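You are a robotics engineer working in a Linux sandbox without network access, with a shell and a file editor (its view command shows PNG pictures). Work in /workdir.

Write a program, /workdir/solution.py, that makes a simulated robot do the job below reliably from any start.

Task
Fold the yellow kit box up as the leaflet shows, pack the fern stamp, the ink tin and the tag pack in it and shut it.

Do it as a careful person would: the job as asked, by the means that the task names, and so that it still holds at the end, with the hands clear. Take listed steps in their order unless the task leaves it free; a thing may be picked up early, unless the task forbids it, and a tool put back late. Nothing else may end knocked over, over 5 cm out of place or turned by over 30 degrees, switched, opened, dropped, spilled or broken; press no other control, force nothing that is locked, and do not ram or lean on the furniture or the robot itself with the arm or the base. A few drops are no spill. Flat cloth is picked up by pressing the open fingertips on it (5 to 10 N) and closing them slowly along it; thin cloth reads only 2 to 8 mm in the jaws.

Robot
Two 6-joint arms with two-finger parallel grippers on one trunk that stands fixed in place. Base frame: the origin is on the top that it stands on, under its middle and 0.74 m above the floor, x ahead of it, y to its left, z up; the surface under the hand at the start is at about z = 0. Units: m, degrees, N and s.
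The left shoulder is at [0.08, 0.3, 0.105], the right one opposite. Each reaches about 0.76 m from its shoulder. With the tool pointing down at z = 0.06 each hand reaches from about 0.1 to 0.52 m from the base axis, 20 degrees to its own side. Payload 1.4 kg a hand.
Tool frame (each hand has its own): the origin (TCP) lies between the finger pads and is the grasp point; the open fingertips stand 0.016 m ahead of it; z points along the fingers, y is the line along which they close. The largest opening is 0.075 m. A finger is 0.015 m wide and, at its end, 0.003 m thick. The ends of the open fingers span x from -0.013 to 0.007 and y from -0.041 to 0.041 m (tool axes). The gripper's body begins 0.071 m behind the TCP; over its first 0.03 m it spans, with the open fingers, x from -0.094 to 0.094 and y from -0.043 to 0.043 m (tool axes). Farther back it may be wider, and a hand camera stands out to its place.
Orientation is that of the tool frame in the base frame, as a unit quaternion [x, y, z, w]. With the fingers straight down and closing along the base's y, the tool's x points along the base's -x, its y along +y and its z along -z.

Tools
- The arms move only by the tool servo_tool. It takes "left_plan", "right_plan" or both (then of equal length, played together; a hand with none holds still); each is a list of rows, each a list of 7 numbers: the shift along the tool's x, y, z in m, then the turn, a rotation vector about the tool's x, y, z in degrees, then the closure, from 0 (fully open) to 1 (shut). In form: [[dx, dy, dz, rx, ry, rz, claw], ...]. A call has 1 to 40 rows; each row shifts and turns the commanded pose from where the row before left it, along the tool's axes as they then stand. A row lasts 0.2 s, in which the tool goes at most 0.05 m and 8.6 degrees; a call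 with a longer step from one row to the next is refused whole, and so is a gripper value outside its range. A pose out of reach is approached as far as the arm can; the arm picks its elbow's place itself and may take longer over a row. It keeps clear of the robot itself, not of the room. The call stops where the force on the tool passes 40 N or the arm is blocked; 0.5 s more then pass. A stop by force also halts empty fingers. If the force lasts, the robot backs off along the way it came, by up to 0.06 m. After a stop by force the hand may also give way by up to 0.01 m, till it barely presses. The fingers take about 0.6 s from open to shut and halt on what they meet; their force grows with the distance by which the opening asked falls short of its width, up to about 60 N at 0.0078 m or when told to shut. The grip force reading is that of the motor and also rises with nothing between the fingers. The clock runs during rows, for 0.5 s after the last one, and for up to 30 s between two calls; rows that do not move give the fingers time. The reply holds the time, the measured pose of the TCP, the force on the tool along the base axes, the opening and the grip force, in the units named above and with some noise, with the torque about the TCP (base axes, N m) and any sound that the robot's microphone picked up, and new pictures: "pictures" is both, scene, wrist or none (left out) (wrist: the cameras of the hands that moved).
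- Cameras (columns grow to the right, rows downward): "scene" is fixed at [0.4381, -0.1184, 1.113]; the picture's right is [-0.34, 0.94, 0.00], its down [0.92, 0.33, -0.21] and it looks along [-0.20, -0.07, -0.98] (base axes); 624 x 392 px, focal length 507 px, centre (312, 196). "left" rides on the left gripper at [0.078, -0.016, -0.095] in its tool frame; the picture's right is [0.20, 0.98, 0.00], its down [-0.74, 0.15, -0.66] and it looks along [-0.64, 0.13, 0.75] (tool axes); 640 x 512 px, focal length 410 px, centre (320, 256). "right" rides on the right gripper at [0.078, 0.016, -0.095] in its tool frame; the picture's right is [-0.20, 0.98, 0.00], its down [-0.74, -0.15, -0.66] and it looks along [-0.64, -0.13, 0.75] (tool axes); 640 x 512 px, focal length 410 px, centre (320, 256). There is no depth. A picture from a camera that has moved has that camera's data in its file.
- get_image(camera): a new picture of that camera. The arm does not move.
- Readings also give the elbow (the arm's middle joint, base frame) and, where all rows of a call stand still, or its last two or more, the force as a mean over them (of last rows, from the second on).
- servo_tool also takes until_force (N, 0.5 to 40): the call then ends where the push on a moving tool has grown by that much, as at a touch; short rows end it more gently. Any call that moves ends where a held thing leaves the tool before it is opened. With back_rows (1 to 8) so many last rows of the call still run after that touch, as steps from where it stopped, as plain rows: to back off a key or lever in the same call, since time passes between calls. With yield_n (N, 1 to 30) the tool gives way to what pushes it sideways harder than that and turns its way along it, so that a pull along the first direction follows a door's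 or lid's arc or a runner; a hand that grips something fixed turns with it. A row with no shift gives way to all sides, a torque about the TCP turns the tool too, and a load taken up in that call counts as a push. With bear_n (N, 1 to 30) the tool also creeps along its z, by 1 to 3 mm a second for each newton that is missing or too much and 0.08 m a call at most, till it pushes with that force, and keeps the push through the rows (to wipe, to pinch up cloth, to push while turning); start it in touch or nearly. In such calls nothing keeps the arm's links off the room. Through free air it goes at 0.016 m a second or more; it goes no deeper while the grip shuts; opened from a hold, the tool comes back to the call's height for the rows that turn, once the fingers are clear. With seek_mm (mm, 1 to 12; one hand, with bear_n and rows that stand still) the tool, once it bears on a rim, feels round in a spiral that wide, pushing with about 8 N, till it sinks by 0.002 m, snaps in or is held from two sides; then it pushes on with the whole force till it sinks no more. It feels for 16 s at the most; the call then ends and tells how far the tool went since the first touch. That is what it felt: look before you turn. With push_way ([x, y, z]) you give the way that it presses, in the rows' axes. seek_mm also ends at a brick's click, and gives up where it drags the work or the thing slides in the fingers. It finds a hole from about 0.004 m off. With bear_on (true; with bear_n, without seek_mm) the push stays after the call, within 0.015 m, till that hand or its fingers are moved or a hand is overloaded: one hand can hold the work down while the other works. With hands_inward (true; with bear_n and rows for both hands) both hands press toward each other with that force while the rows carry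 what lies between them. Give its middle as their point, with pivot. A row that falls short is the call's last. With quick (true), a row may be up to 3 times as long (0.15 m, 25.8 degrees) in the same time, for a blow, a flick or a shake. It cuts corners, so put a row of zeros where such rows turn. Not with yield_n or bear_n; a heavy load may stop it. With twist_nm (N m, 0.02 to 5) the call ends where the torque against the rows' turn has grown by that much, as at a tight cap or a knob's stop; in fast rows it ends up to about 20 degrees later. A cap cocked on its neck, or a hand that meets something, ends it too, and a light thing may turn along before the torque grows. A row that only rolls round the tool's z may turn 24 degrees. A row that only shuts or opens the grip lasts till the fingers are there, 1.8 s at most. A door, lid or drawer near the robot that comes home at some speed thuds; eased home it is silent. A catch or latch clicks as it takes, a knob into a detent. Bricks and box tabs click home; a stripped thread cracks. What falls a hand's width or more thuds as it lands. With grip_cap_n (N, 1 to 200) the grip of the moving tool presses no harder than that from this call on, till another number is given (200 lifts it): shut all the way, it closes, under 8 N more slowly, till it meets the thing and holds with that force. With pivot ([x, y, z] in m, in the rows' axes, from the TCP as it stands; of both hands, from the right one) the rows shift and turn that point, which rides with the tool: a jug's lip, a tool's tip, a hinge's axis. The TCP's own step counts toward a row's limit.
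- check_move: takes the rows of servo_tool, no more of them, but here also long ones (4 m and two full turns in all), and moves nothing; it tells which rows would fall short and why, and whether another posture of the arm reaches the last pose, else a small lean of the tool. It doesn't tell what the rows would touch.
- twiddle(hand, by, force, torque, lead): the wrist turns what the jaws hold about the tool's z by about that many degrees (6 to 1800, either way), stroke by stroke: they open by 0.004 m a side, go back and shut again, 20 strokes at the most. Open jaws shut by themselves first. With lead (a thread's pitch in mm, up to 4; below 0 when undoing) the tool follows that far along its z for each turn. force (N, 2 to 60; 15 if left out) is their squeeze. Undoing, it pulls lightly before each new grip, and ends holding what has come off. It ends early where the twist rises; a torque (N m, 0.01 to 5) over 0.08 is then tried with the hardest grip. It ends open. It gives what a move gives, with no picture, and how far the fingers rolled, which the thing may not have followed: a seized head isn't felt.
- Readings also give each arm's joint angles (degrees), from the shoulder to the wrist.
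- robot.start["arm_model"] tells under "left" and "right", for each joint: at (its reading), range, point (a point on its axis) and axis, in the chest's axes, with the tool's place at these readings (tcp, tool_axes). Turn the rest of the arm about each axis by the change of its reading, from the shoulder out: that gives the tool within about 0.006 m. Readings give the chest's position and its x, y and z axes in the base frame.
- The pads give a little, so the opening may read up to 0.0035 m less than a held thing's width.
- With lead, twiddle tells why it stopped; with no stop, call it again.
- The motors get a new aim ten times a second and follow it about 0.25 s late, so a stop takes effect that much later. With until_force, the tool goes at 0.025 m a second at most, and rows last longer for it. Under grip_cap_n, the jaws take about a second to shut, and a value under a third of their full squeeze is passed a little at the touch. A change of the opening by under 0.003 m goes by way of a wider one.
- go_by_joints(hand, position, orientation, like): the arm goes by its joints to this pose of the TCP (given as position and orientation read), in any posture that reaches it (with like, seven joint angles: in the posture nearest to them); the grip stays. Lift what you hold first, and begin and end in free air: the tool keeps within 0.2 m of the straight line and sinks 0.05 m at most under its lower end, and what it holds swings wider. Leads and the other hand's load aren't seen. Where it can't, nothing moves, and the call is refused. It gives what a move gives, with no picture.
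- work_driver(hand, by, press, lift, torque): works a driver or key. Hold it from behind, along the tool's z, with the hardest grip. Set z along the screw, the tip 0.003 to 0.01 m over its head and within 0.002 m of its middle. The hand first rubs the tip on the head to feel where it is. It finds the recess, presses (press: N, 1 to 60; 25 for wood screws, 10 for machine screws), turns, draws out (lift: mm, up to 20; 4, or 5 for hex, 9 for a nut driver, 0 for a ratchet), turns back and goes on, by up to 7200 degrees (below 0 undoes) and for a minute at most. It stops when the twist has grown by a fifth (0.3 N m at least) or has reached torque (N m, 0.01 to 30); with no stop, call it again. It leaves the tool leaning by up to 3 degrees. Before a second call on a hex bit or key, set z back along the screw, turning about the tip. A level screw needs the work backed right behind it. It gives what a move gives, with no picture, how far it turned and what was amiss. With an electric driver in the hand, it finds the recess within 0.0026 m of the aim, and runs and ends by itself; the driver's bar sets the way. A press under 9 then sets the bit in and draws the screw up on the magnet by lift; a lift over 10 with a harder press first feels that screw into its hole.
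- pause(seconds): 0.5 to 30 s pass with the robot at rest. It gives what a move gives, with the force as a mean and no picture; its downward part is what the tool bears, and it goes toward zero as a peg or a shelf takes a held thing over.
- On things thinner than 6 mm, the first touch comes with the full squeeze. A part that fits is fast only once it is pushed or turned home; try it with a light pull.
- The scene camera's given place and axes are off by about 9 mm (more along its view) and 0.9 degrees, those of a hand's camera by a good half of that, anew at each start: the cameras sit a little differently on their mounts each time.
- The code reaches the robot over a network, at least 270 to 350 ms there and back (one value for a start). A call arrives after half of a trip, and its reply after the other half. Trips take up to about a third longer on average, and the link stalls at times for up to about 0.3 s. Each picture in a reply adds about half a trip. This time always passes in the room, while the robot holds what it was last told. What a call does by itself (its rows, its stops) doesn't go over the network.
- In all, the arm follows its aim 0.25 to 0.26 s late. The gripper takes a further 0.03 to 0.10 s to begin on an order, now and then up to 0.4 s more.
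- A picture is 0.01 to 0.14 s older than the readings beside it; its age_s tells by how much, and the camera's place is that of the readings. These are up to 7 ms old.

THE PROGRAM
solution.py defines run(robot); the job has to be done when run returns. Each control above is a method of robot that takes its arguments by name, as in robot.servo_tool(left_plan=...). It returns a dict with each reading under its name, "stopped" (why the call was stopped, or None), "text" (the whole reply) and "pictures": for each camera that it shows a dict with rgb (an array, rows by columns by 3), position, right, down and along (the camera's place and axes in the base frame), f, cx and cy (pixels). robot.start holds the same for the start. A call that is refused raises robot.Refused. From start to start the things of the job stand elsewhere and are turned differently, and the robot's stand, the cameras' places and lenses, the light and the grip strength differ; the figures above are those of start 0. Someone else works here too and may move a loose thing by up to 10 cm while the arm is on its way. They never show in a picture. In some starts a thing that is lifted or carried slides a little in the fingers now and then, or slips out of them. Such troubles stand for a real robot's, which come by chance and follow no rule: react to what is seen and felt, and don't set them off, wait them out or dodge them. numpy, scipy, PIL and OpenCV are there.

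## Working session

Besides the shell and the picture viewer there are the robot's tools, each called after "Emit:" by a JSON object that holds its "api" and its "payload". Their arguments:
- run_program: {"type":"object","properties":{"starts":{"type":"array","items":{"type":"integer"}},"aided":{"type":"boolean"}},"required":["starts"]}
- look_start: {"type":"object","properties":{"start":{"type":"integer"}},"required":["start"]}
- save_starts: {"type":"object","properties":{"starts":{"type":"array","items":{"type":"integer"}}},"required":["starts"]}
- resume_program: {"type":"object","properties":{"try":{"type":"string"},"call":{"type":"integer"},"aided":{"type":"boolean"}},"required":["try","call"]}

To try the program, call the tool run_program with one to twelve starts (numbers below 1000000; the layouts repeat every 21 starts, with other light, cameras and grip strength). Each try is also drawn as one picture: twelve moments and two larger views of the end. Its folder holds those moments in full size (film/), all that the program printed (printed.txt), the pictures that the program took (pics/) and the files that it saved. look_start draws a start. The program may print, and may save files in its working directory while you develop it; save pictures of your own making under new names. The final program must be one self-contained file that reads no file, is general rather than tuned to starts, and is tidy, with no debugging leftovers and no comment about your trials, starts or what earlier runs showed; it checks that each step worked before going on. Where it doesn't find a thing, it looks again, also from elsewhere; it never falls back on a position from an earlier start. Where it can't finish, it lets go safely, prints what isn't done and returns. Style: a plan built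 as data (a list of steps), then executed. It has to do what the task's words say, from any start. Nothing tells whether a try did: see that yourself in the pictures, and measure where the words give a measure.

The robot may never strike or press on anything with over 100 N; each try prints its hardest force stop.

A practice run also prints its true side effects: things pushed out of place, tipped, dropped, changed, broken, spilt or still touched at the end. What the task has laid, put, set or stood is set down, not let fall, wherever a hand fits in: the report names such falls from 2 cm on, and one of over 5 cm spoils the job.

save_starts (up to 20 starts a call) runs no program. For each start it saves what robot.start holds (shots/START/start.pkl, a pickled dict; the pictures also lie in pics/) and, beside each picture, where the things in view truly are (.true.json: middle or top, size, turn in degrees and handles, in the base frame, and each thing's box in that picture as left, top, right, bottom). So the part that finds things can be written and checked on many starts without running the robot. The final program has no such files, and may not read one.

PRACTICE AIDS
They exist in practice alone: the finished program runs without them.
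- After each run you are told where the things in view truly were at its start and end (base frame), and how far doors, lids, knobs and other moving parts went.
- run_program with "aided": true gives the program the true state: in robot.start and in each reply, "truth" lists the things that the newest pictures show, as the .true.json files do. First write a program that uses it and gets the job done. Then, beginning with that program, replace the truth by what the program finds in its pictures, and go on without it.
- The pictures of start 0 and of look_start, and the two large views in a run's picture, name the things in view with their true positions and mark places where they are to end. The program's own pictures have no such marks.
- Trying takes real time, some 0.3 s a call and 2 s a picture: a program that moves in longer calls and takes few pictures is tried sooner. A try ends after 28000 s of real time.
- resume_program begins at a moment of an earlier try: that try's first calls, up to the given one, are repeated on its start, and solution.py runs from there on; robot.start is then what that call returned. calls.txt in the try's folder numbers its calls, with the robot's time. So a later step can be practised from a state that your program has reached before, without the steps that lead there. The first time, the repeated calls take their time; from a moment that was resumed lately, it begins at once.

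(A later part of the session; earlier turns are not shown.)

```bash
cd /workdir; wc src/*.py dev/*.py; cat src/a_head.py
```

```text
   309   1511  11973 src/a_head.py
   132    877   6309 src/b_model.py
   412   2209  18972 src/c_vision.py
   208   1107   9268 src/d_job.py
   178   1067   8623 src/e_fold.py
    52    208   1885 src/z_plan.py
     9     38    615 dev/b.py
    28     58   1465 dev/c1.py
    24     74   1710 dev/cal.py
    81    182   4922 dev/d0.py
    13     56    924 dev/dbg.py
    53    242   3700 dev/devrun.py
    19     32   1350 dev/e1.py
    31     51   1895 dev/e2.py
    23     50   1183 dev/e3.py
    14     16    726 dev/e4.py
    12     53    712 dev/e5.py
    10     23    404 dev/e6.py
    10     19    501 dev/e7.py
     9     31    586 dev/ed.py
    37     84   1586 dev/kin.py
    11     40   1004 dev/ld.py
    12     51    777 dev/lg.py
   131    361   6371 dev/lib0.py
   145    444   7523 dev/lib1.py
    39    123   2407 dev/mock.py
    38    109   2247 dev/model.py
    13     43    761 dev/mont.py
     8     37    499 dev/refit.py
    12     29    862 dev/rep.py
    14     62    926 dev/show.py
   185    857  17228 dev/sim.py
     3      7    124 dev/t.py
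     6     29    455 dev/t2.py
     9     35    689 dev/t3.py
    11     18    679 dev/t4.py
    12     33    863 dev/t5.py
    28    148   2126 dev/tap.py
     8     43    525 dev/tx.py
   155    363   8553 dev/vision.py
    25    156   1459 dev/x1.py
  2529  10976 135387 total
"""Fold the kit box, pack the three goods into it and shut it.

Lengths are in mm, angles in degrees and forces in N.  The box frame lies in the
middle of the box's base, with x toward its right side, y toward the lid and z up.
"""
from typing import NamedTuple

import cv2
import numpy as np
from scipy.spatial.transform import Rotation

X, Y, Z = np.eye(3)
ZERO = np.zeros(3)
HANDS = ("left", "right")
SIDE = {"left": 1, "right": -1}
OTHER = {"left": "right", "right": "left"}


class Failure(Exception):
    """A step cannot be carried out."""


# ---------------------------------------------------------------- geometry

def sin(angle):
    return np.sin(np.radians(angle))


def cos(angle):
    return np.cos(np.radians(angle))


def atan2(y, x):
    return np.degrees(np.arctan2(y, x))


def wrap(angle, period=360):
    return (angle + period / 2) % period - period / 2


def vec(*values):
    return np.array(values, float)


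def unit(v):
    return np.asarray(v, float) / np.linalg.norm(v)


def rot_x(angle):
    c, s = cos(angle), sin(angle)
    return np.array([[1, 0, 0], [0, c, -s], [0, s, c]])


def rot_y(angle):
    c, s = cos(angle), sin(angle)
    return np.array([[c, 0, s], [0, 1, 0], [-s, 0, c]])


def rot_z(angle):
    c, s = cos(angle), sin(angle)
    return np.array([[c, -s, 0], [s, c, 0], [0, 0, 1]])


def turn(rotvec):
    return Rotation.from_rotvec(np.radians(rotvec)).as_matrix()


def rotvec_of(matrix):
    return np.degrees(Rotation.from_matrix(matrix).as_rotvec())


def frame(z, x):
    """Axes with the given z and with x as near to the given one as can be."""
    z = unit(z)
    x = unit(np.asarray(x, float) - z * (z @ x))
    return np.column_stack([x, np.cross(z, x), z])


def orthonormal(matrix):
    u, _, v = np.linalg.svd(matrix)
    return u @ v


# ---------------------------------------------------------------- the arms

JOINT_RANGE = np.array([[-148, 173], [-88, 118], [2, 175], [-88, 88], [2, 178], [-118, 118]], float)
JOINT_STIFFNESS = vec(63, 85, 80, 11, 11, 10) * 1000    # N mm / rad
JOINT_FRICTION = vec(.17, .48, .38, .17, .26, .26)      # how far a joint trails its command
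UPPER_ARM, FOREARM, WRIST = vec(0, 0, 264), vec(245, 0, 60), vec(74, 0, 0)
WRIST_TO_TCP = vec(44, 0, 166.3)                        # tool axes
FINGERTIP = 16
OPEN = 75


def arm_base(hand):
    return vec(60, 300 * SIDE[hand], 105)


def arm_links(hand, q):
    """Shoulder, elbow, both wrist points and TCP, and the tool's axes."""
    side = SIDE[hand]
    axes = rot_z(-side * q[0])
    points = [arm_base(hand) + 20 * axes[:, 0]]
    for pitch, link in ((q[1], UPPER_ARM), (q[2] - 90, FOREARM), (q[3], WRIST)):
        axes = axes @ rot_y(pitch)
        points.append(points[-1] + axes @ link)
    axes = axes @ rot_z(side * (q[4] - 90)) @ rot_x(-side * q[5]) @ rot_y(90)
    return points + [points[-1] + axes @ WRIST_TO_TCP], axes


def forward(hand, q):
    points, axes = arm_links(hand, q)
    return points[-1], axes


def inverse(hand, tcp, axes):
    """Joint angles for a pose, and their margin to the limits (below 0: out of reach)."""
    side = SIDE[hand]
    wrist = tcp - axes @ WRIST_TO_TCP - arm_base(hand)
    azimuth = atan2(wrist[1], wrist[0])
    local = rot_z(-azimuth) @ axes @ rot_y(-90)
    pitch = atan2(-local[2, 0], local[0, 0])
    yaw = np.degrees(np.arcsin(np.clip(local[1, 0], -1, 1)))
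    rest = rot_z(-yaw) @ rot_y(-pitch) @ local
    out = np.hypot(*wrist[:2]) - 20 - WRIST[0] * cos(pitch)
    up = wrist[2] + WRIST[0] * sin(pitch)
    a, b = UPPER_ARM[2], np.linalg.norm(FOREARM)
    stretch = (out * out + up * up - a * a - b * b) / (2 * a * b)
    bend = np.degrees(np.arccos(np.clip(stretch, -1, 1)))
    shoulder = atan2(out, up) - atan2(b * sin(bend), a + b * cos(bend))
    elbow = bend + atan2(FOREARM[2], FOREARM[0])
    q = vec(-side * azimuth, shoulder, elbow, pitch - shoulder - elbow + 90,
            90 + side * yaw, -side * atan2(rest[2, 1], rest[1, 1]))
    return q, min((q - JOINT_RANGE[:, 0]).min(), (JOINT_RANGE[:, 1] - q).min(), (.97 - stretch) * 100)


def jacobian(hand, q, offset):
    """Shift of a point of the tool per radian of each joint."""
    def place(angles):
        tcp, axes = forward(hand, angles)
        return tcp + axes @ offset
    here = place(q)
    return np.column_stack([(place(q + .01 * d) - here) / np.radians(.01) for d in np.eye(6)])


def read_pose(reply, hand):
    return (np.array(reply[hand + "_position"]) * 1000,
            Rotation.from_quat(reply[hand + "_orientation"]).as_matrix())


def read_joints(reply, hand):
    return inverse(hand, *read_pose(reply, hand))[0]


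class Aim(NamedTuple):
    """Where a hand is meant to be and how hard it is meant to push."""
    point: np.ndarray           # a fingertip, or the middle between the two
    axes: np.ndarray
    opening: float = 0
    finger: float = 0           # the fingertip at point: 1 or -1 along the tool's y
    force: np.ndarray = ZERO
    squeeze: bool = False       # the jaws are told to shut, whatever their opening

    @property
    def offset(self):
        return vec(0, self.finger * self.opening / 2, FINGERTIP)

    @property
    def tcp(self):
        return self.point - self.axes @ self.offset

    def but(self, shift=ZERO, **changes):
        return self._replace(point=self.point + shift, **changes)

    def joints(self, hand):
        """The joint angles to ask for, so that the soft arm gives the force at the point."""
        aim = self
        hinge = unit(np.cross(Z, arm_base(hand) - self.point))
        for _ in range(10):     # where the wrist falls short, the hand leans toward its shoulder
            q, margin = inverse(hand, aim.tcp, aim.axes)
            if margin > 2:
                break
            aim = aim.but(axes=turn(hinge * min(6, 2.5 - margin)) @ aim.axes)
        else:
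            raise Failure(f"the {hand} hand cannot reach {self.point.round()}")
        if self.force.any():
            q = q + np.degrees(jacobian(hand, q, self.offset).T @ self.force / JOINT_STIFFNESS)
        return q

    def toward(self, goal, share):
        start = self.tcp + self.axes @ self._replace(finger=goal.finger).offset
        return goal._replace(
            point=start + (goal.point - start) * share,
            axes=self.axes @ turn(rotvec_of(self.axes.T @ goal.axes) * share),
            opening=self.opening + (goal.opening - self.opening) * share,
            force=self.force + (goal.force - self.force) * share)


class Arms:
    """Moves the hands, making up for joint offsets, sag and friction."""

    def __init__(self, robot):
        self.robot = robot
        self.reply = robot.start
        self.offsets = {hand: np.zeros(6) for hand in HANDS}    # true minus read angles
        self.jaws = {hand: OPEN for hand in HANDS}
        self.command, self.aim, self.joints, self.sag, self.heading = {}, {}, {}, {}, {}
        self.heard = ""
        for hand in HANDS:
            self.rest(hand)

    def true_joints(self, hand):
        return read_joints(self.reply, hand) + self.offsets[hand]

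    def opening(self, hand):
        return self.reply[hand + "_width"] * 1000

    def force(self, hand):
        return np.array(self.reply[hand + "_contact_force"])

    def actual(self, hand):
        """Where the point that was last aimed has got to."""
        tcp, axes = forward(hand, self.true_joints(hand))
        return tcp + axes @ self.aim[hand].offset

    def rest(self, hand):
        """Take the pose that the hand has as its aim."""
        self.command[hand] = read_pose(self.reply, hand)
        self.joints[hand] = self.true_joints(hand)
        self.sag[hand] = self.heading[hand] = np.zeros(6)
        tcp, axes = forward(hand, self.joints[hand])
        self.aim[hand] = Aim(tcp + FINGERTIP * axes[:, 2], axes, self.jaws[hand])

    def move(self, paths, step=25, **options):
        """Lead the hands along straight lines through their aims, in step with each other."""
        paths = {hand: [path] if isinstance(path, Aim) else path for hand, path in paths.items()}
        rows = {hand: [] for hand in paths}
        last = {hand: self.aim[hand] for hand in paths}
        for i in range(max(map(len, paths.values()))):
            goals = {hand: path[min(i, len(path) - 1)] for hand, path in paths.items()}
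            count = max(max(self._row_count(hand, last[hand].joints(hand), goal.joints(hand), step),
                            int(abs(goal.opening - last[hand].opening) * 2 / step))
                        for hand, goal in goals.items())
            for hand, goal in goals.items():
                for k in range(1, count + 1):
                    aim = last[hand].toward(goal, k / count)
                    rows[hand].append((aim.joints(hand), 0 if aim.squeeze else aim.opening))
            last = goals
        self._play(rows, last, options)

    def swing(self, goals):
        """Take the hands through free air to their aims by turning the joints evenly."""
        ends = {hand: goal.joints(hand) for hand, goal in goals.items()}
        count = 1
        while True:
            ways = {hand: np.linspace(self.joints[hand], end, count + 1) for hand, end in ends.items()}
            if all(self._row_count(hand, a, b, 35) == 1
                   for hand, way in ways.items() for a, b in zip(way, way[1:])):
                break
            count += 1 + count // 6
        self._play({hand: [(q, 0 if goal.squeeze else goal.opening) for q in ways[hand][1:]]
                    for hand, goal in goals.items()}, goals, {})

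    def settle(self, hands, within=1.5):
        """In free air, work off what the hands lack to their aims."""
        for _ in range(3):
            off = [h for h in hands if np.linalg.norm(self.actual(h) - self.aim[h].point) > within]
            if not off:
                return
            for hand in off:
                asked = inverse(hand, *self.command[hand])[0] - JOINT_FRICTION * self.heading[hand]
                self.sag[hand] = np.clip(asked - read_joints(self.reply, hand), -2.5, 2.5)
            self.move({hand: self.aim[hand] for hand in off})

    def wait(self, seconds):
        self._receive(self.robot.pause(seconds=seconds))

    @staticmethod
    def _row_count(hand, start, end, step):
        (p, a), (q, b) = forward(hand, start), forward(hand, end)
        return int(max(np.linalg.norm(q - p) / step, np.linalg.norm(rotvec_of(a.T @ b)) / min(7, step / 2))) + 1

    def _row(self, hand, q, jaws):
        self.heading[hand] = np.clip(self.heading[hand] + (q - self.joints[hand]) / .25, -1, 1)
        self.joints[hand] = q
        q = q - self.offsets[hand] + self.sag[hand] + JOINT_FRICTION * self.heading[hand]
        goal, goal_axes = forward(hand, np.clip(q, JOINT_RANGE[:, 0] + .5, JOINT_RANGE[:, 1] - .5))
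        tcp, axes = self.command[hand]
        shift, twist = axes.T @ (goal - tcp), rotvec_of(axes.T @ goal_axes)
        scale = 1 / max(1, np.linalg.norm(shift) / 49, np.linalg.norm(twist) / 8.5)
        self.command[hand] = tcp + axes @ shift * scale, axes @ turn(twist * scale)
        if abs(jaws - self.jaws[hand]) > 3.2 or jaws in (0, OPEN):   # smaller changes open the jaws first
            self.jaws[hand] = jaws
        return [*(shift * scale / 1000).tolist(), *(twist * scale).tolist(),
                float(np.clip(1 - self.jaws[hand] / OPEN, 0, 1))]

    def _play(self, rows, goals, options):
        self.aim.update(goals)
        for first in range(0, max(map(len, rows.values())), 40):
            plans = {hand + "_plan": [self._row(hand, *row) for row in way[first:first + 40]]
                     for hand, way in rows.items()}
            self._receive(self.robot.servo_tool(**plans, **options))
            if self.reply["stopped"] or "out of reach" in self.reply["text"]:
                raise Failure(f"a move fell short: {self.reply['stopped'] or 'out of reach'}")

    def _receive(self, reply):
        self.reply = reply
        self.heard += reply["text"]
```

```bash
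cd /workdir; cat src/b_model.py src/d_job.py
```

```text
# ---------------------------------------------------------------- shapes

CARD = 2.8
SIDE_X, SIDE_DEPTH = 86.8, 47.9
EAR_Y = 73.4
FRONT_Y, TOP_Y, INNER_Y, INNER_DEPTH = -76.9, -124.7, -131.4, 46.1
BACK_Y, LID_Y, FLAP_Y, FLAP_DEPTH = 76, 124.6, 267.7, 39
WING_X, WING_DEPTH = 81.7, 40
SLOTS = [[(a, -73), (a, -67.5), (b, -67.5), (b, -73)] for a, b in ((29, 66), (-66, -29))]
SIGN = {"left": -1, "right": 1}     # along the box's x


class Panel(NamedTuple):
    parent: str
    crease: tuple       # a point of its crease in the flat blank
    axis: tuple         # it folds up about this
    outline: list


def blank_panels():
    def mirrored(*half):
        return list(half) + [(-x, y) for x, y in reversed(half)]

    panels = {
        "base": Panel("", (0, 0), (1, 0), mirrored((SIDE_X, FRONT_Y), (SIDE_X, BACK_Y))),
        "front wall": Panel("base", (0, FRONT_Y), (-1, 0), mirrored((88, TOP_Y), (88, FRONT_Y))),
        "wall top": Panel("front wall", (0, TOP_Y), (-1, 0), mirrored((83.5, INNER_Y), (83.5, TOP_Y))),
        "inner wall": Panel("wall top", (0, INNER_Y), (-1, 0), mirrored(
            (30, -177.5), (32, -180.5), (63, -180.5), (65, -177.5), (80, -177.5), (83.5, INNER_Y))),
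        "back wall": Panel("base", (0, BACK_Y), (1, 0), mirrored((SIDE_X, BACK_Y), (SIDE_X, LID_Y))),
        "lid": Panel("back wall", (0, LID_Y), (1, 0), mirrored((WING_X, LID_Y), (WING_X, FLAP_Y))),
        "flap": Panel("lid", (0, FLAP_Y), (1, 0), mirrored((78, FLAP_Y), (65, FLAP_Y + FLAP_DEPTH)))}
    for name, sign in SIGN.items():
        def placed(*outline):
            return [(sign * x, y) for x, y in outline][::sign]

        panels[name + " side"] = Panel("base", (sign * SIDE_X, 0), (0, -sign), placed(
            (SIDE_X, -EAR_Y), (134.7, -EAR_Y), (134.7, EAR_Y), (SIDE_X, EAR_Y)))
        panels[name + " front ear"] = Panel(name + " side", (0, -EAR_Y), (-1, 0), placed(
            (89.5, -132.7), (122, -132.7), (132.7, -113), (132.7, -EAR_Y), (89.5, -EAR_Y)))
        panels[name + " back ear"] = Panel(name + " side", (0, EAR_Y), (1, 0), placed(
            (89.5, EAR_Y), (132.7, EAR_Y), (132.7, 110), (122, 128.2), (89.5, 128.2)))
        panels[name + " wing"] = Panel("lid", (sign * WING_X, 0), (0, -sign), placed(
            (WING_X, 130.5), (93, 134.3), (104.4, 145.6), (114.3, 159.8), (121.7, 176), (121.7, 246),
            (WING_X, 261.5)))
    return panels


PANELS = blank_panels()
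FOLDS = [name for name in PANELS if name not in ("base", "wall top")]   # the wall top goes with the inner wall


def panel_frames(folds):
    """For each panel, the turn and shift that take it from the flat blank to its place."""
    frames = {"base": (np.eye(3), vec(0, 0, 1.6))}
    for name, panel in PANELS.items():
        if panel.parent:
            angle = folds["inner wall" if name == "wall top" else name]
            fold = rot_x(panel.axis[0] * angle) if panel.axis[0] else rot_y(panel.axis[1] * angle)
            crease = vec(*panel.crease, 0)
            axes, shift = frames[panel.parent]
            frames[name] = axes @ fold, shift + axes @ (crease - fold @ crease)
    return frames


def panel_corners(folds):
    return [np.pad(PANELS[name].outline, ((0, 0), (0, 1))) @ axes.T + shift
            for name, (axes, shift) in panel_frames(folds).items()]


def rim_samples(name, spacing=3.5):
    """Rows of point, direction, outward direction and 'is a crease' along a panel's rim."""
    others = [np.array(panel.outline, "f4") for other, panel in PANELS.items() if other != name]
    rows = []
    for ring in [PANELS[name].outline] + (SLOTS if name == "base" else []):
        for start, end in zip(np.array(ring, float), np.roll(ring, -1, 0)):
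            length = np.linalg.norm(end - start)
            along = (end - start) / length
            out = vec(along[1], -along[0])
            count = int((length - 2) / spacing)
            for share in (np.arange(count) + .5) / max(count, 1):
                point = start + along * (1 + (length - 2) * share)
                crease = any(cv2.pointPolygonTest(o, tuple(point + .5 * out), False) > 0 for o in others)
                rows.append([*point, 0, *along, 0, *out, 0, crease])
    return np.array(rows)


def hull_planes(outline):
    hull = cv2.convexHull(np.array(outline, "f4"))[:, 0].astype(float)
    normals = np.array([unit((y, -x)) for x, y in np.roll(hull, -1, 0) - hull])
    return normals, (normals * hull).sum(1)


RIMS = {name: rim_samples(name) for name in PANELS}
HULLS = {name: hull_planes(panel.outline) for name, panel in PANELS.items()}

# Sections of a finger: tool z, least and greatest tool x, thickness.
FINGER_SECTIONS = [(16, -5.6, 6, 2.5), (8, -12.5, 6.5, 4), (-11, -29, 6.5, 7.5), (-24, -41, 6.5, 13),
                   (-34, -58, 7, 17.5), (-42, -90, 7, 22), (-60, -94, 7, 26)]
# The outline of a finger as its own camera sees it, from the pad.
FINGER_OUTLINE = np.array([(6.3, 18.5, -38), (6, 7.5, -11), (6, 2.9, 14.7), (5.7, 2.2, 16),
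                           (5.7, .1, 16), (-5.5, .1, 16), (-22.2, .2, -4), (-40.4, 1.6, -24)])


def block(xs, ys, zs):
    return np.array([(x, y, z) for x in xs for y in ys for z in zs], float)


def rod(start, end, radius):
    axes = frame(end - start, (.1, 1, .01))
    ring = np.array([axes @ (cos(a), sin(a), 0) for a in range(0, 360, 45)]) * radius
    return np.vstack([ring + start - axes[:, 2] * radius, ring + end + axes[:, 2] * radius])


def arm_shapes(hand, q, opening, whole=True):
    """Convex pieces of the gripper, and with whole of the rest of the arm too."""
    (shoulder, elbow, wrist, knuckle, tcp), axes = arm_links(hand, q)
    pieces = [block((-88, 0), (-48, 48), (-85, -60))]
    for sign in (1, -1):
        rings = [block((low, high), (sign * opening / 2, sign * (opening / 2 + thick)), (z,))
                 for z, low, high, thick in FINGER_SECTIONS]
        pieces += [np.vstack(pair) for pair in zip(rings, rings[1:])]
    if whole:
        camera_y = -16 * SIDE[hand]
        pieces += [block((-20, 98), (camera_y - 15, camera_y + 15), (-119, -92)),
                   rod(vec(-44, 0, -115), vec(-44, 0, -170), 32)]
    pieces = [piece @ axes.T + tcp for piece in pieces]
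    if whole:
        pieces += [rod(shoulder, elbow, 45), rod(elbow, wrist, 55), rod(wrist, knuckle, 48)]
    return pieces


# ---------------------------------------------------------------- the job

def lean(toward, angle):
    """The way the fingers point when the hand's top leans so far toward a level direction."""
    return -cos(angle) * Z - sin(angle) * unit(toward)


def sweep(name, angles):
    return [{name: angle} for angle in angles]


class Job:
    """The robot, and what it knows about the box."""

    WATCH = {"left": ((-60, 200, 150), -40), "right": ((-100, -140, 150), 25)}   # place and heading

    def __init__(self, robot):
        self.robot = robot
        self.arms = Arms(robot)
        self.tracker = Tracker(robot.start)
        self.obstacles = None
        self.lane = -100            # the y at which the box has room on both sides

    @property
    def folds(self):
        return self.tracker.folds

    @property
    def axes(self):
        return rot_z(self.tracker.pose[2])

    def point(self, local):
        return vec(*self.tracker.pose[:2], 0) + self.axes @ local

    def aim(self, point, pointing, camera_side, opening=0, finger=ZERO, force=ZERO, squeeze=False):
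        """An aim told in the box frame; finger picks the fingertip that lies that way."""
        axes = frame(pointing, camera_side)
        return Aim(self.point(point), self.axes @ axes, opening, np.sign(axes[:, 1] @ finger),
                   self.axes @ force, squeeze)

    def shoot(self, name):
        return Shot(name, self.robot.get_image(camera=name)["pictures"][name], self.arms.reply)

    def learn(self, shots, doubts=(), reach=50):
        seen = self.tracker.update(shots, doubts, reach) > .5
        self.arms.offsets = {hand: self.tracker.state[where] for hand, where in Tracker.OFFSETS.items()}
        return seen

    def glance(self, *hands):
        """Take the box's place anew from hands that are about to work on it."""
        before = self.tracker.pose.copy()
        self.tracker.expect_pose(5)
        if not self.learn([self.shoot(hand) for hand in hands]) \
                or np.linalg.norm(self.tracker.pose - before) > 20:
            raise Failure("the box is not where it was")

    def watch(self, hand, centre=None):
        """The aim from which a hand overlooks the work."""
        if centre is None:
            centre = vec(max(self.tracker.pose[0], 270), self.tracker.pose[1], 0)
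        place, heading = self.WATCH[hand]
        back = -rot_z(heading)[:, 0]
        return Aim(np.clip(centre, (240, -160, 0), (350, -20, 0)) + place, frame(lean(back, 12), back))

    def stand_back(self, hands=HANDS):
        self.arms.swing({hand: self.watch(hand) for hand in hands})

    def inspect(self, expected=None, doubts=()):
        """Step back and measure the box with all three cameras; search for it if need be."""
        self.stand_back()
        self.arms.wait(.5)
        shots = [self.shoot(name) for name in ("scene", *HANDS)]
        self.tracker.expect_folds(expected or {})
        self.tracker.expect_pose(12)
        if not self.learn(shots, doubts):
            self.tracker.search(shots[0])
            if not self.learn(shots, doubts):
                raise Failure("the box cannot be made out")

    def let_go(self):
        """Take the pressure off, open the hands and lift them clear."""
        arms = self.arms
        for hand in HANDS:
            arms.rest(hand)
        arms.move({hand: [arms.aim[hand].but(opening=min(OPEN, arms.opening(hand) + 16))] * 3 for hand in HANDS})
        for hand in sorted(HANDS, key=lambda hand: -arms.aim[hand].point[2]):
            aim = arms.aim[hand]
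            out = aim.but(-aim.axes[:, 2] * np.clip(100 - aim.point[2], 0, 60))
            arms.move({hand: [out, out.but(Z * max(0, 150 - out.point[2]))]})
            arms.rest(hand)


# ---------------------------------------------------------------- finding and placing the blank

WORK_X, WORK_YAW = 280, -90         # the box is folded with its lid away from the robot
TABLE_X = 425                       # the table reaches at least this far
BLANK_MIDDLE = 55 * Y


def obstacle_map(job, shot):
    """What stands on the table besides the blank."""
    camera = job.tracker.camera(shot)
    x, y = np.meshgrid(GRID_X, GRID_Y, indexing="ij")
    blank = grown(camera.cover(shot.light.shape, [
        outline @ job.axes.T + job.point(ZERO) for outline in panel_corners(job.folds)]), 2)
    free_view = from_above(shot.hidden | blank, camera, outside=1) == 0
    colour = np.log(from_above(shot.rgb, camera) + 5)
    colour -= np.median(colour[free_view & (np.abs(x - 240) < 170) & (np.abs(y + 80) < 220)], 0)
    things = ((np.ptp(colour, axis=2) > .3) | (colour.mean(2) < -.36)) & (x < TABLE_X)
    things |= (from_above(shot.yellow, camera) > .5) & (x < TABLE_X + 40)
    things = cv2.morphologyEx((things & free_view).astype("u1"), cv2.MORPH_OPEN, np.ones((4, 4)))
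    return cv2.morphologyEx(things, cv2.MORPH_CLOSE, np.ones((15, 15))) > 0


def find_blank(job, attempt):
    """Find the blank from above, then learn the errors of the arms and cameras on it."""
    arms, tracker = job.arms, job.tracker
    aside = {"left": (330, 330 + 30 * attempt, 200), "right": (170 - 40 * attempt, -620, 200)}
    for hand, place in aside.items():
        back = (arm_base(hand) - place) * (1, 1, 0)
        aside[hand] = Aim(vec(*place), frame(lean(back, 25), back), OPEN)
    arms.move({hand: arms.aim[hand].but(50 * Z) for hand in HANDS})
    arms.swing(aside)
    scene = job.shoot("scene")
    if tracker.search(scene) < .7 or not job.learn([scene], reach=24):
        raise Failure("the flat box is not to be seen")
    for hand in HANDS:
        shots = []
        for target, height, swivel in ((-40, 130, 0), (60, 90, -30), (10, 70, 35)):
            centre = job.point((target + 60 * SIDE[hand]) * Y)
            back = unit((arm_base(hand) - centre) * (1, 1, 0))
            camera_side = rot_z(swivel * SIDE[hand]) @ back
            view = Aim(centre + 40 * camera_side + height * Z, frame(lean(back, 20), camera_side), OPEN)
            if not shots:
                arms.swing({hand: view.but(50 * Z)})
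            arms.move({hand: [view] * 3})
            shots.append(job.shoot(hand))
        tracker.fit_mount(hand, shots)
        if not job.learn(shots, reach=110):
            raise Failure(f"the {hand} hand's camera does not make out the box")
        arms.move({hand: view.but(80 * Z)})
        job.stand_back([hand])
    job.obstacles = obstacle_map(job, scene)
    blocked = job.obstacles[(GRID_X > 150) & (GRID_X < TABLE_X)].sum(0) > 3
    job.lane = np.clip(GRID_Y[blocked & (GRID_Y > 30)].min(initial=400) - 235, -115, -80)


def route(job, goal):
    """Poses that take the blank to a goal with the least rubbing on what stands about."""
    start = job.tracker.pose
    angle = wrap(goal[2] - start[2])
    yaws = start[2] + angle * np.r_[0, 0, np.linspace(0, 1, int(abs(angle) / 7) + 2), 1, 1]
    xs, ys = GRID_X[::2], GRID_Y[::2]
    steps = np.arange(-8, 9)
    cost = (xs[:, None] - start[0]) ** 2. + (ys - start[1]) ** 2.
    costs = []
    for yaw in yaws:
        for axis in (0, 1):
            cost = np.min([np.roll(cost, k, axis) + .25 * k * k for k in steps], 0)
        outline = stencil([corners @ rot_z(yaw).T for corners in panel_corners(job.folds)], 360)
        rubbing = overlap(job.obstacles, sum(grown(outline, cells) / cells for cells in (2, 5, 9)))[::2, ::2]
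        beyond = xs + (rot_z(yaw) @ BLANK_MIDDLE)[0] - (TABLE_X - 45)
        cost = cost + rubbing + 20 * np.maximum(beyond, 0)[:, None]
        costs.append(cost)
    poses = [vec(*goal[:2], yaws[-1])]
    for yaw, cost in zip(yaws[::-1], costs[::-1]):
        away = ((xs[:, None] - poses[0][0]) ** 2 + (ys - poses[0][1]) ** 2) / (2 * CELL) ** 2
        row, column = np.unravel_index((cost + .25 * away).argmin(), cost.shape)
        poses.insert(0, vec(xs[row], ys[column], yaw))
    poses = np.array([start] + poses)
    poses[1:-1] = (poses[:-2] + 2 * poses[1:-1] + poses[2:]) / 4
    return poses


def slide(job, poses, y=0, camera_side=-Y):
    """Hold the box by its right side wall and slide it through the poses."""
    arms, hand = job.arms, "right"

    def astride(height, opening, x=SIDE_X):
        return job.aim((x, y, height), -Z, camera_side, opening)

    middle = SIDE_X + 30 * cos(job.folds["right side"])
    arms.swing({hand: astride(110, 44, middle)})
    job.glance(hand)
    arms.move({hand: astride(62, 44, middle)}, grip_cap_n=30)
    arms.settle([hand])
    arms.move({hand: [astride(14, 44, middle), astride(14, 20, middle)] + [astride(14, 0)] * 3}, step=14)
    if not 1 < arms.opening(hand) + 1 < 8:
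        raise Failure("the side wall is not in the hand")
    path = []
    for pose in poses:
        job.tracker.expect_pose(10, pose)
        path.append(astride(17, 0))
    arms.move({hand: path}, step=8)
    arms.move({hand: [astride(14, 0), astride(14, 20, SIDE_X + 3), astride(14, 44, middle),
                      astride(110, 44, middle)]}, step=14)
    job.inspect({"right side": job.folds["right side"]})


def lies_at(job, x, within):
    pose = job.tracker.pose
    return np.abs(pose[:2] - (x, job.lane)).max() < within and abs(wrap(pose[2] - WORK_YAW)) < within / 3


def turn_blank(job, attempt):
    slide(job, route(job, (WORK_X, job.lane, WORK_YAW)))
```

```bash
cd /workdir; cat src/e_fold.py src/z_plan.py
```

```text
# ---------------------------------------------------------------- folding

def pry(job, crease, out, depth, camera_side, rock=29):
    """Raise a flat panel's edge: pinch from its parent to beyond the edge, and rock the hand."""
    arms, hand, press = job.arms, "right", 26
    wide, tight = depth + 23, depth + 3

    def rocked(angle, inset, opening, press=0, height=0):
        heel = vec(*crease, CARD + height) - out * inset
        return job.aim(heel, lean(-out, angle), camera_side, opening, -out, -press * Z)

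    arms.swing({hand: rocked(-2, 15, wide, height=60)})
    job.glance(hand)
    arms.move({hand: rocked(-2, 15, wide, height=12)})
    arms.settle([hand])
    arms.move({hand: [rocked(-2, 15, wide), rocked(-5, 13, wide, press)]}, step=10, grip_cap_n=200)
    arms.move({hand: [rocked(-5, 4, tight, press)] + [rocked(a, 4, tight, press) for a in np.linspace(-5, -2, 5)]})
    arms.move({hand: [rocked(a, 4 + a / 7, tight, press) for a in np.linspace(3, rock, 6)]}, step=8)
    arms.wait(3)
    arms.move({hand: [rocked(rock, 8, tight, 6), rocked(rock - 6, 8, tight + 12, height=3),
                      rocked(rock - 12, 8, tight + 12, height=30), rocked(0, 8, tight + 12, height=70)]}, step=15)


def fold_up(job, hands, crease_x, y, depth, angle, push):
    """With each closed hand, bring the panel on its side up and over, and hold it to set."""
    arms = job.arms

    def paths(*waypoints):
        def on_arc(sign, swing, radius=depth - 14, height=0, force=0):
            normal = vec(-sign * sin(swing), 0, cos(swing))
            point = vec(sign * (crease_x + radius * cos(swing)), y, CARD / 2 + radius * sin(swing) + height)
            return job.aim(point - 4 * normal * min(1, swing / 60), lean(sign * X, 28), -Y, force=force * normal)
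        return {hand: [on_arc(SIGN[hand], **waypoint) for waypoint in waypoints] for hand in hands}

    arms.swing({hand: path[0] for hand, path in paths(dict(swing=0, radius=depth + 12, height=65)).items()})
    job.glance(*hands)
    arms.move(paths(dict(swing=0, radius=depth + 12, height=7)))
    arms.settle(hands)
    arms.move(paths(dict(swing=0, radius=depth + 6, height=2), dict(swing=0, radius=depth - 8, height=2),
                    *(dict(swing=a, force=push * a / angle) for a in np.linspace(15, angle, 9))), step=8)
    arms.wait(5)
    arms.move(paths(*(dict(swing=a, force=push * max(0, a - 90) / (angle - 90)) for a in np.linspace(angle, 55, 5)),
                    dict(swing=55, radius=depth + 45)), step=14)


def hold_down(job, hand, spot, pointing, camera_side, opening, press=16):
    """Pin the base to the table; gives the way by which the hand is to leave."""
    def above(height, force=0):
        return job.aim((*spot, CARD + height), pointing, camera_side, opening, force=-force * Z)

    job.arms.swing({hand: above(90)})
    job.glance(hand)
    job.arms.move({hand: above(12)})
    job.arms.settle([hand], 2.5)
    job.arms.move({hand: [above(0), above(0, press)]}, step=12)
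    return {hand: [above(0), above(20), above(90)]}


def raise_front_edge(job, attempt):
    job.arms.swing({"left": job.watch("left").but(70 * Y)})
    pry(job, (0, TOP_Y), -Y, TOP_Y - INNER_Y + INNER_DEPTH - 2, X, 32)
    job.inspect({"inner wall": 9}, [sweep("inner wall", range(0, 30, 2))])


def raise_side_edge(job, attempt, side):
    pry(job, (SIGN[side] * SIDE_X, 0), SIGN[side] * X, SIDE_DEPTH, -Y)
    job.inspect({side + " side": 16}, [sweep(side + " side", range(0, 45, 3))])


def fold_side(job, attempt, side):
    helper, name = OTHER[side], side + " side"
    spot = vec(-50 * SIGN[side], 20, 0)
    home = job.axes.T @ (arm_base(helper) - job.point(spot)) * (1, 1, 0)
    away = hold_down(job, helper, spot[:2], lean(home, 18), Y * (1 if home[1] > 0 else -1), 0)
    fold_up(job, [side], SIDE_X, 0, SIDE_DEPTH, 137, 6.5 + 1.5 * attempt)
    job.arms.move(away)
    job.inspect({name: 78}, [sweep(name, range(0, 100, 4))])


def fold_ear(job, side, end, angle):
    """Lead an ear round with the inner finger, then squeeze it against its side wall to set."""
    arms, sign = job.arms, SIGN[side]
    wall = rot_y(sign * (90 - job.folds[side + " side"]))

    def on_arc(swing, height=29, push=0, opening=None):
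        normal = vec(-sign * cos(swing), -end * sin(swing), 0)
        point = vec(-sign * 33 * sin(swing), end * (EAR_Y + 33 * cos(swing)), height) \
            - normal * np.interp(swing, (0, 60, 110, 150), (6, 11, 11, 6))
        opening = opening or np.interp(swing, (60, 105), (OPEN, 2 - sign * point[0]))
        return job.aim(wall @ point + sign * SIDE_X * X, wall @ lean(-Y, 15), -Y, opening, -sign * X,
                       push * wall @ normal)

    arms.swing({side: on_arc(-15, 75)})
    job.glance(side)
    arms.move({side: on_arc(-15)}, grip_cap_n=30)
    arms.settle([side])
    arms.move({side: [on_arc(a, push=np.interp(a, (0, 80, 130), (0, 1, 0))) for a in np.linspace(0, angle, 11)]},
              step=12)
    arms.wait(4)
    arms.move({side: [on_arc(125, opening=55), on_arc(100, opening=65), on_arc(80, opening=OPEN),
                      on_arc(80, 75, opening=OPEN)]}, step=18)


def fold_ears(job, attempt, side):
    sign = SIGN[side]
    ears = {f"{side} {name} ear": end for name, end in (("front", -1), ("back", 1))
            if job.folds[f"{side} {name} ear"] < EAR_SET}
    away = hold_down(job, OTHER[side], (-sign * 55, 0), lean(-sign * X, 20), -sign * X, 60)
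    for name, end in ears.items():
        fold_ear(job, side, end, 164 + 3 * end + 3 * attempt)
        job.tracker.expect_folds({name: 85})
    job.stand_back([side])
    job.arms.move(away)
    job.inspect({**dict.fromkeys(ears, 88), side + " side": job.folds[side + " side"]},
                [sweep(name, range(0, 120, 4)) for name in ears])


def at_front(job, y, z, back=30, opening=0, push=(0, 0), finger=Y, squeeze=False):
    """An aim for the right hand in the middle plane of the box, its jaws closing along the box's y."""
    return job.aim((5, y, z), rot_x(back) @ lean(X, 20), X, opening, finger, vec(0, *push), squeeze)


def hold_for_front(job):
    return hold_down(job, "left", (-35, 32), rot_x(-14) @ lean(-X, 28), -X, 0, 18)


def inspect_front(job, wall, roll):
    job.inspect({"front wall": wall, "inner wall": roll},
                [[{"front wall": a, "inner wall": b} for a in range(0, 91, 10) for b in range(0, 91, 10)]])


def raise_front_wall(job, attempt):
    """Lift the front strip by its edge, then push the wall itself upright."""
    arms, hand = job.arms, "right"
    away = hold_for_front(job)
    arms.swing({hand: at_front(job, -190, 70)})
    job.glance(hand)
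    arms.move({hand: at_front(job, -190, 9)})
    arms.settle([hand])
    arc = [at_front(job, FRONT_Y + 3 - radius * cos(a), radius * sin(a) - 10, push=(push * sin(a), push * cos(a)))
           for a, radius, push in ((10, 95, 0), (20, 93, .3), (35, 91, .5), (50, 90, 1), (65, 90, 1.3),
                                   (80, 89, 1.5), (92, 88, 1.6), (99, 86, 1.6))]
    arms.move({hand: [at_front(job, -184, 4)] + arc}, step=10)
    arms.wait(2)
    arms.move({hand: [at_front(job, -110, 72), at_front(job, -140, 50), at_front(job, -135, 22),
                      at_front(job, -112, 22, push=(1, 0)), at_front(job, -98, 30, 25, push=(2, 1)),
                      at_front(job, -78, 37, 20, push=(4, 0))]}, step=10)
    arms.wait(3)
    arms.move({hand: [at_front(job, -105, 32, 25), at_front(job, -135, 45, 25), at_front(job, -145, 120, 15)]})
    job.stand_back([hand])
    arms.move(away)
    inspect_front(job, 50, 19)


def roll_over(job, attempt):
    """Push the inner wall over the ears with the far finger, and pinch it home."""
    arms, hand = job.arms, "right"

    def astride(height, opening, back=0, squeeze=False):
        return at_front(job, -78, height, back, opening, (0, -3), -Y, squeeze)

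    away = hold_for_front(job)
    arms.swing({hand: at_front(job, -140, 120, 15, 60)})
    job.glance(hand)
    arms.move({hand: at_front(job, -135, 68, 25, 60)}, grip_cap_n=25)
    arms.settle([hand])
    arms.move({hand: [at_front(job, -85, 68, 25, 60, (1.5, 0)), at_front(job, -55, 68, 25, 60, (2, -1)),
                      at_front(job, -40, 57, 25, 56, (1.5, -2)), astride(37, 43, 20), astride(34, 38)]}, step=8)
    arms.heard = ""
    arms.move({hand: [astride(27, 31), astride(20, 22), astride(15, 15)]}, step=4)
    arms.move({hand: [astride(12, 9.5, squeeze=True)] * 4}, step=8)
    arms.wait(3)
    arms.move({hand: [at_front(job, -58, 12, 0, 31)] * 3 + [at_front(job, -58, 100, 0, 31)]})
    job.stand_back([hand])
    arms.move(away)
    inspect_front(job, 90, 90)


# ---------------------------------------------------------------- the plan

EAR_SET = 80


class Step(NamedTuple):
    name: str
    action: object          # action(job, attempt, *arguments)
    done: object            # done(job)
    arguments: tuple = ()
    tries: int = 3


def folded(angle, *names):
    return lambda job: all(job.folds[name] >= angle for name in names)


PLAN = [
    Step("find the flat box", find_blank, lambda job: job.obstacles is not None),
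    Step("raise the right edge", raise_side_edge, folded(10, "right side"), ("right",)),
    Step("fold the right side up", fold_side, folded(73, "right side"), ("right",)),
    Step("turn the box to face the robot", turn_blank, lambda job: lies_at(job, WORK_X, 12)),
    Step("raise the front edge", raise_front_edge, folded(5, "inner wall")),
    Step("raise the left edge", raise_side_edge, folded(10, "left side"), ("left",)),
    Step("fold the left side up", fold_side, folded(73, "left side"), ("left",)),
    *(Step(f"fold the {side} ears in", fold_ears, folded(EAR_SET, side + " front ear", side + " back ear"), (side,))
      for side in SIGN),
    Step("fold the front wall up", raise_front_wall, folded(42, "front wall")),
    Step("roll the front wall over", roll_over, folded(80, "front wall", "inner wall"), tries=1),
]


def carry_out(job, step):
    for attempt in range(step.tries):
        if step.done(job):
            return True
        try:
            step.action(job, attempt, *step.arguments)
        except (Failure, job.robot.Refused) as failure:
            print(f"{step.name}: {failure}")
            job.let_go()
            job.inspect()
    return step.done(job)


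def run(robot):
    job = Job(robot)
    for number, step in enumerate(PLAN):
        if not carry_out(job, step):
            print("Not done:", "; ".join(step.name for step in PLAN[number:]))
            return
```

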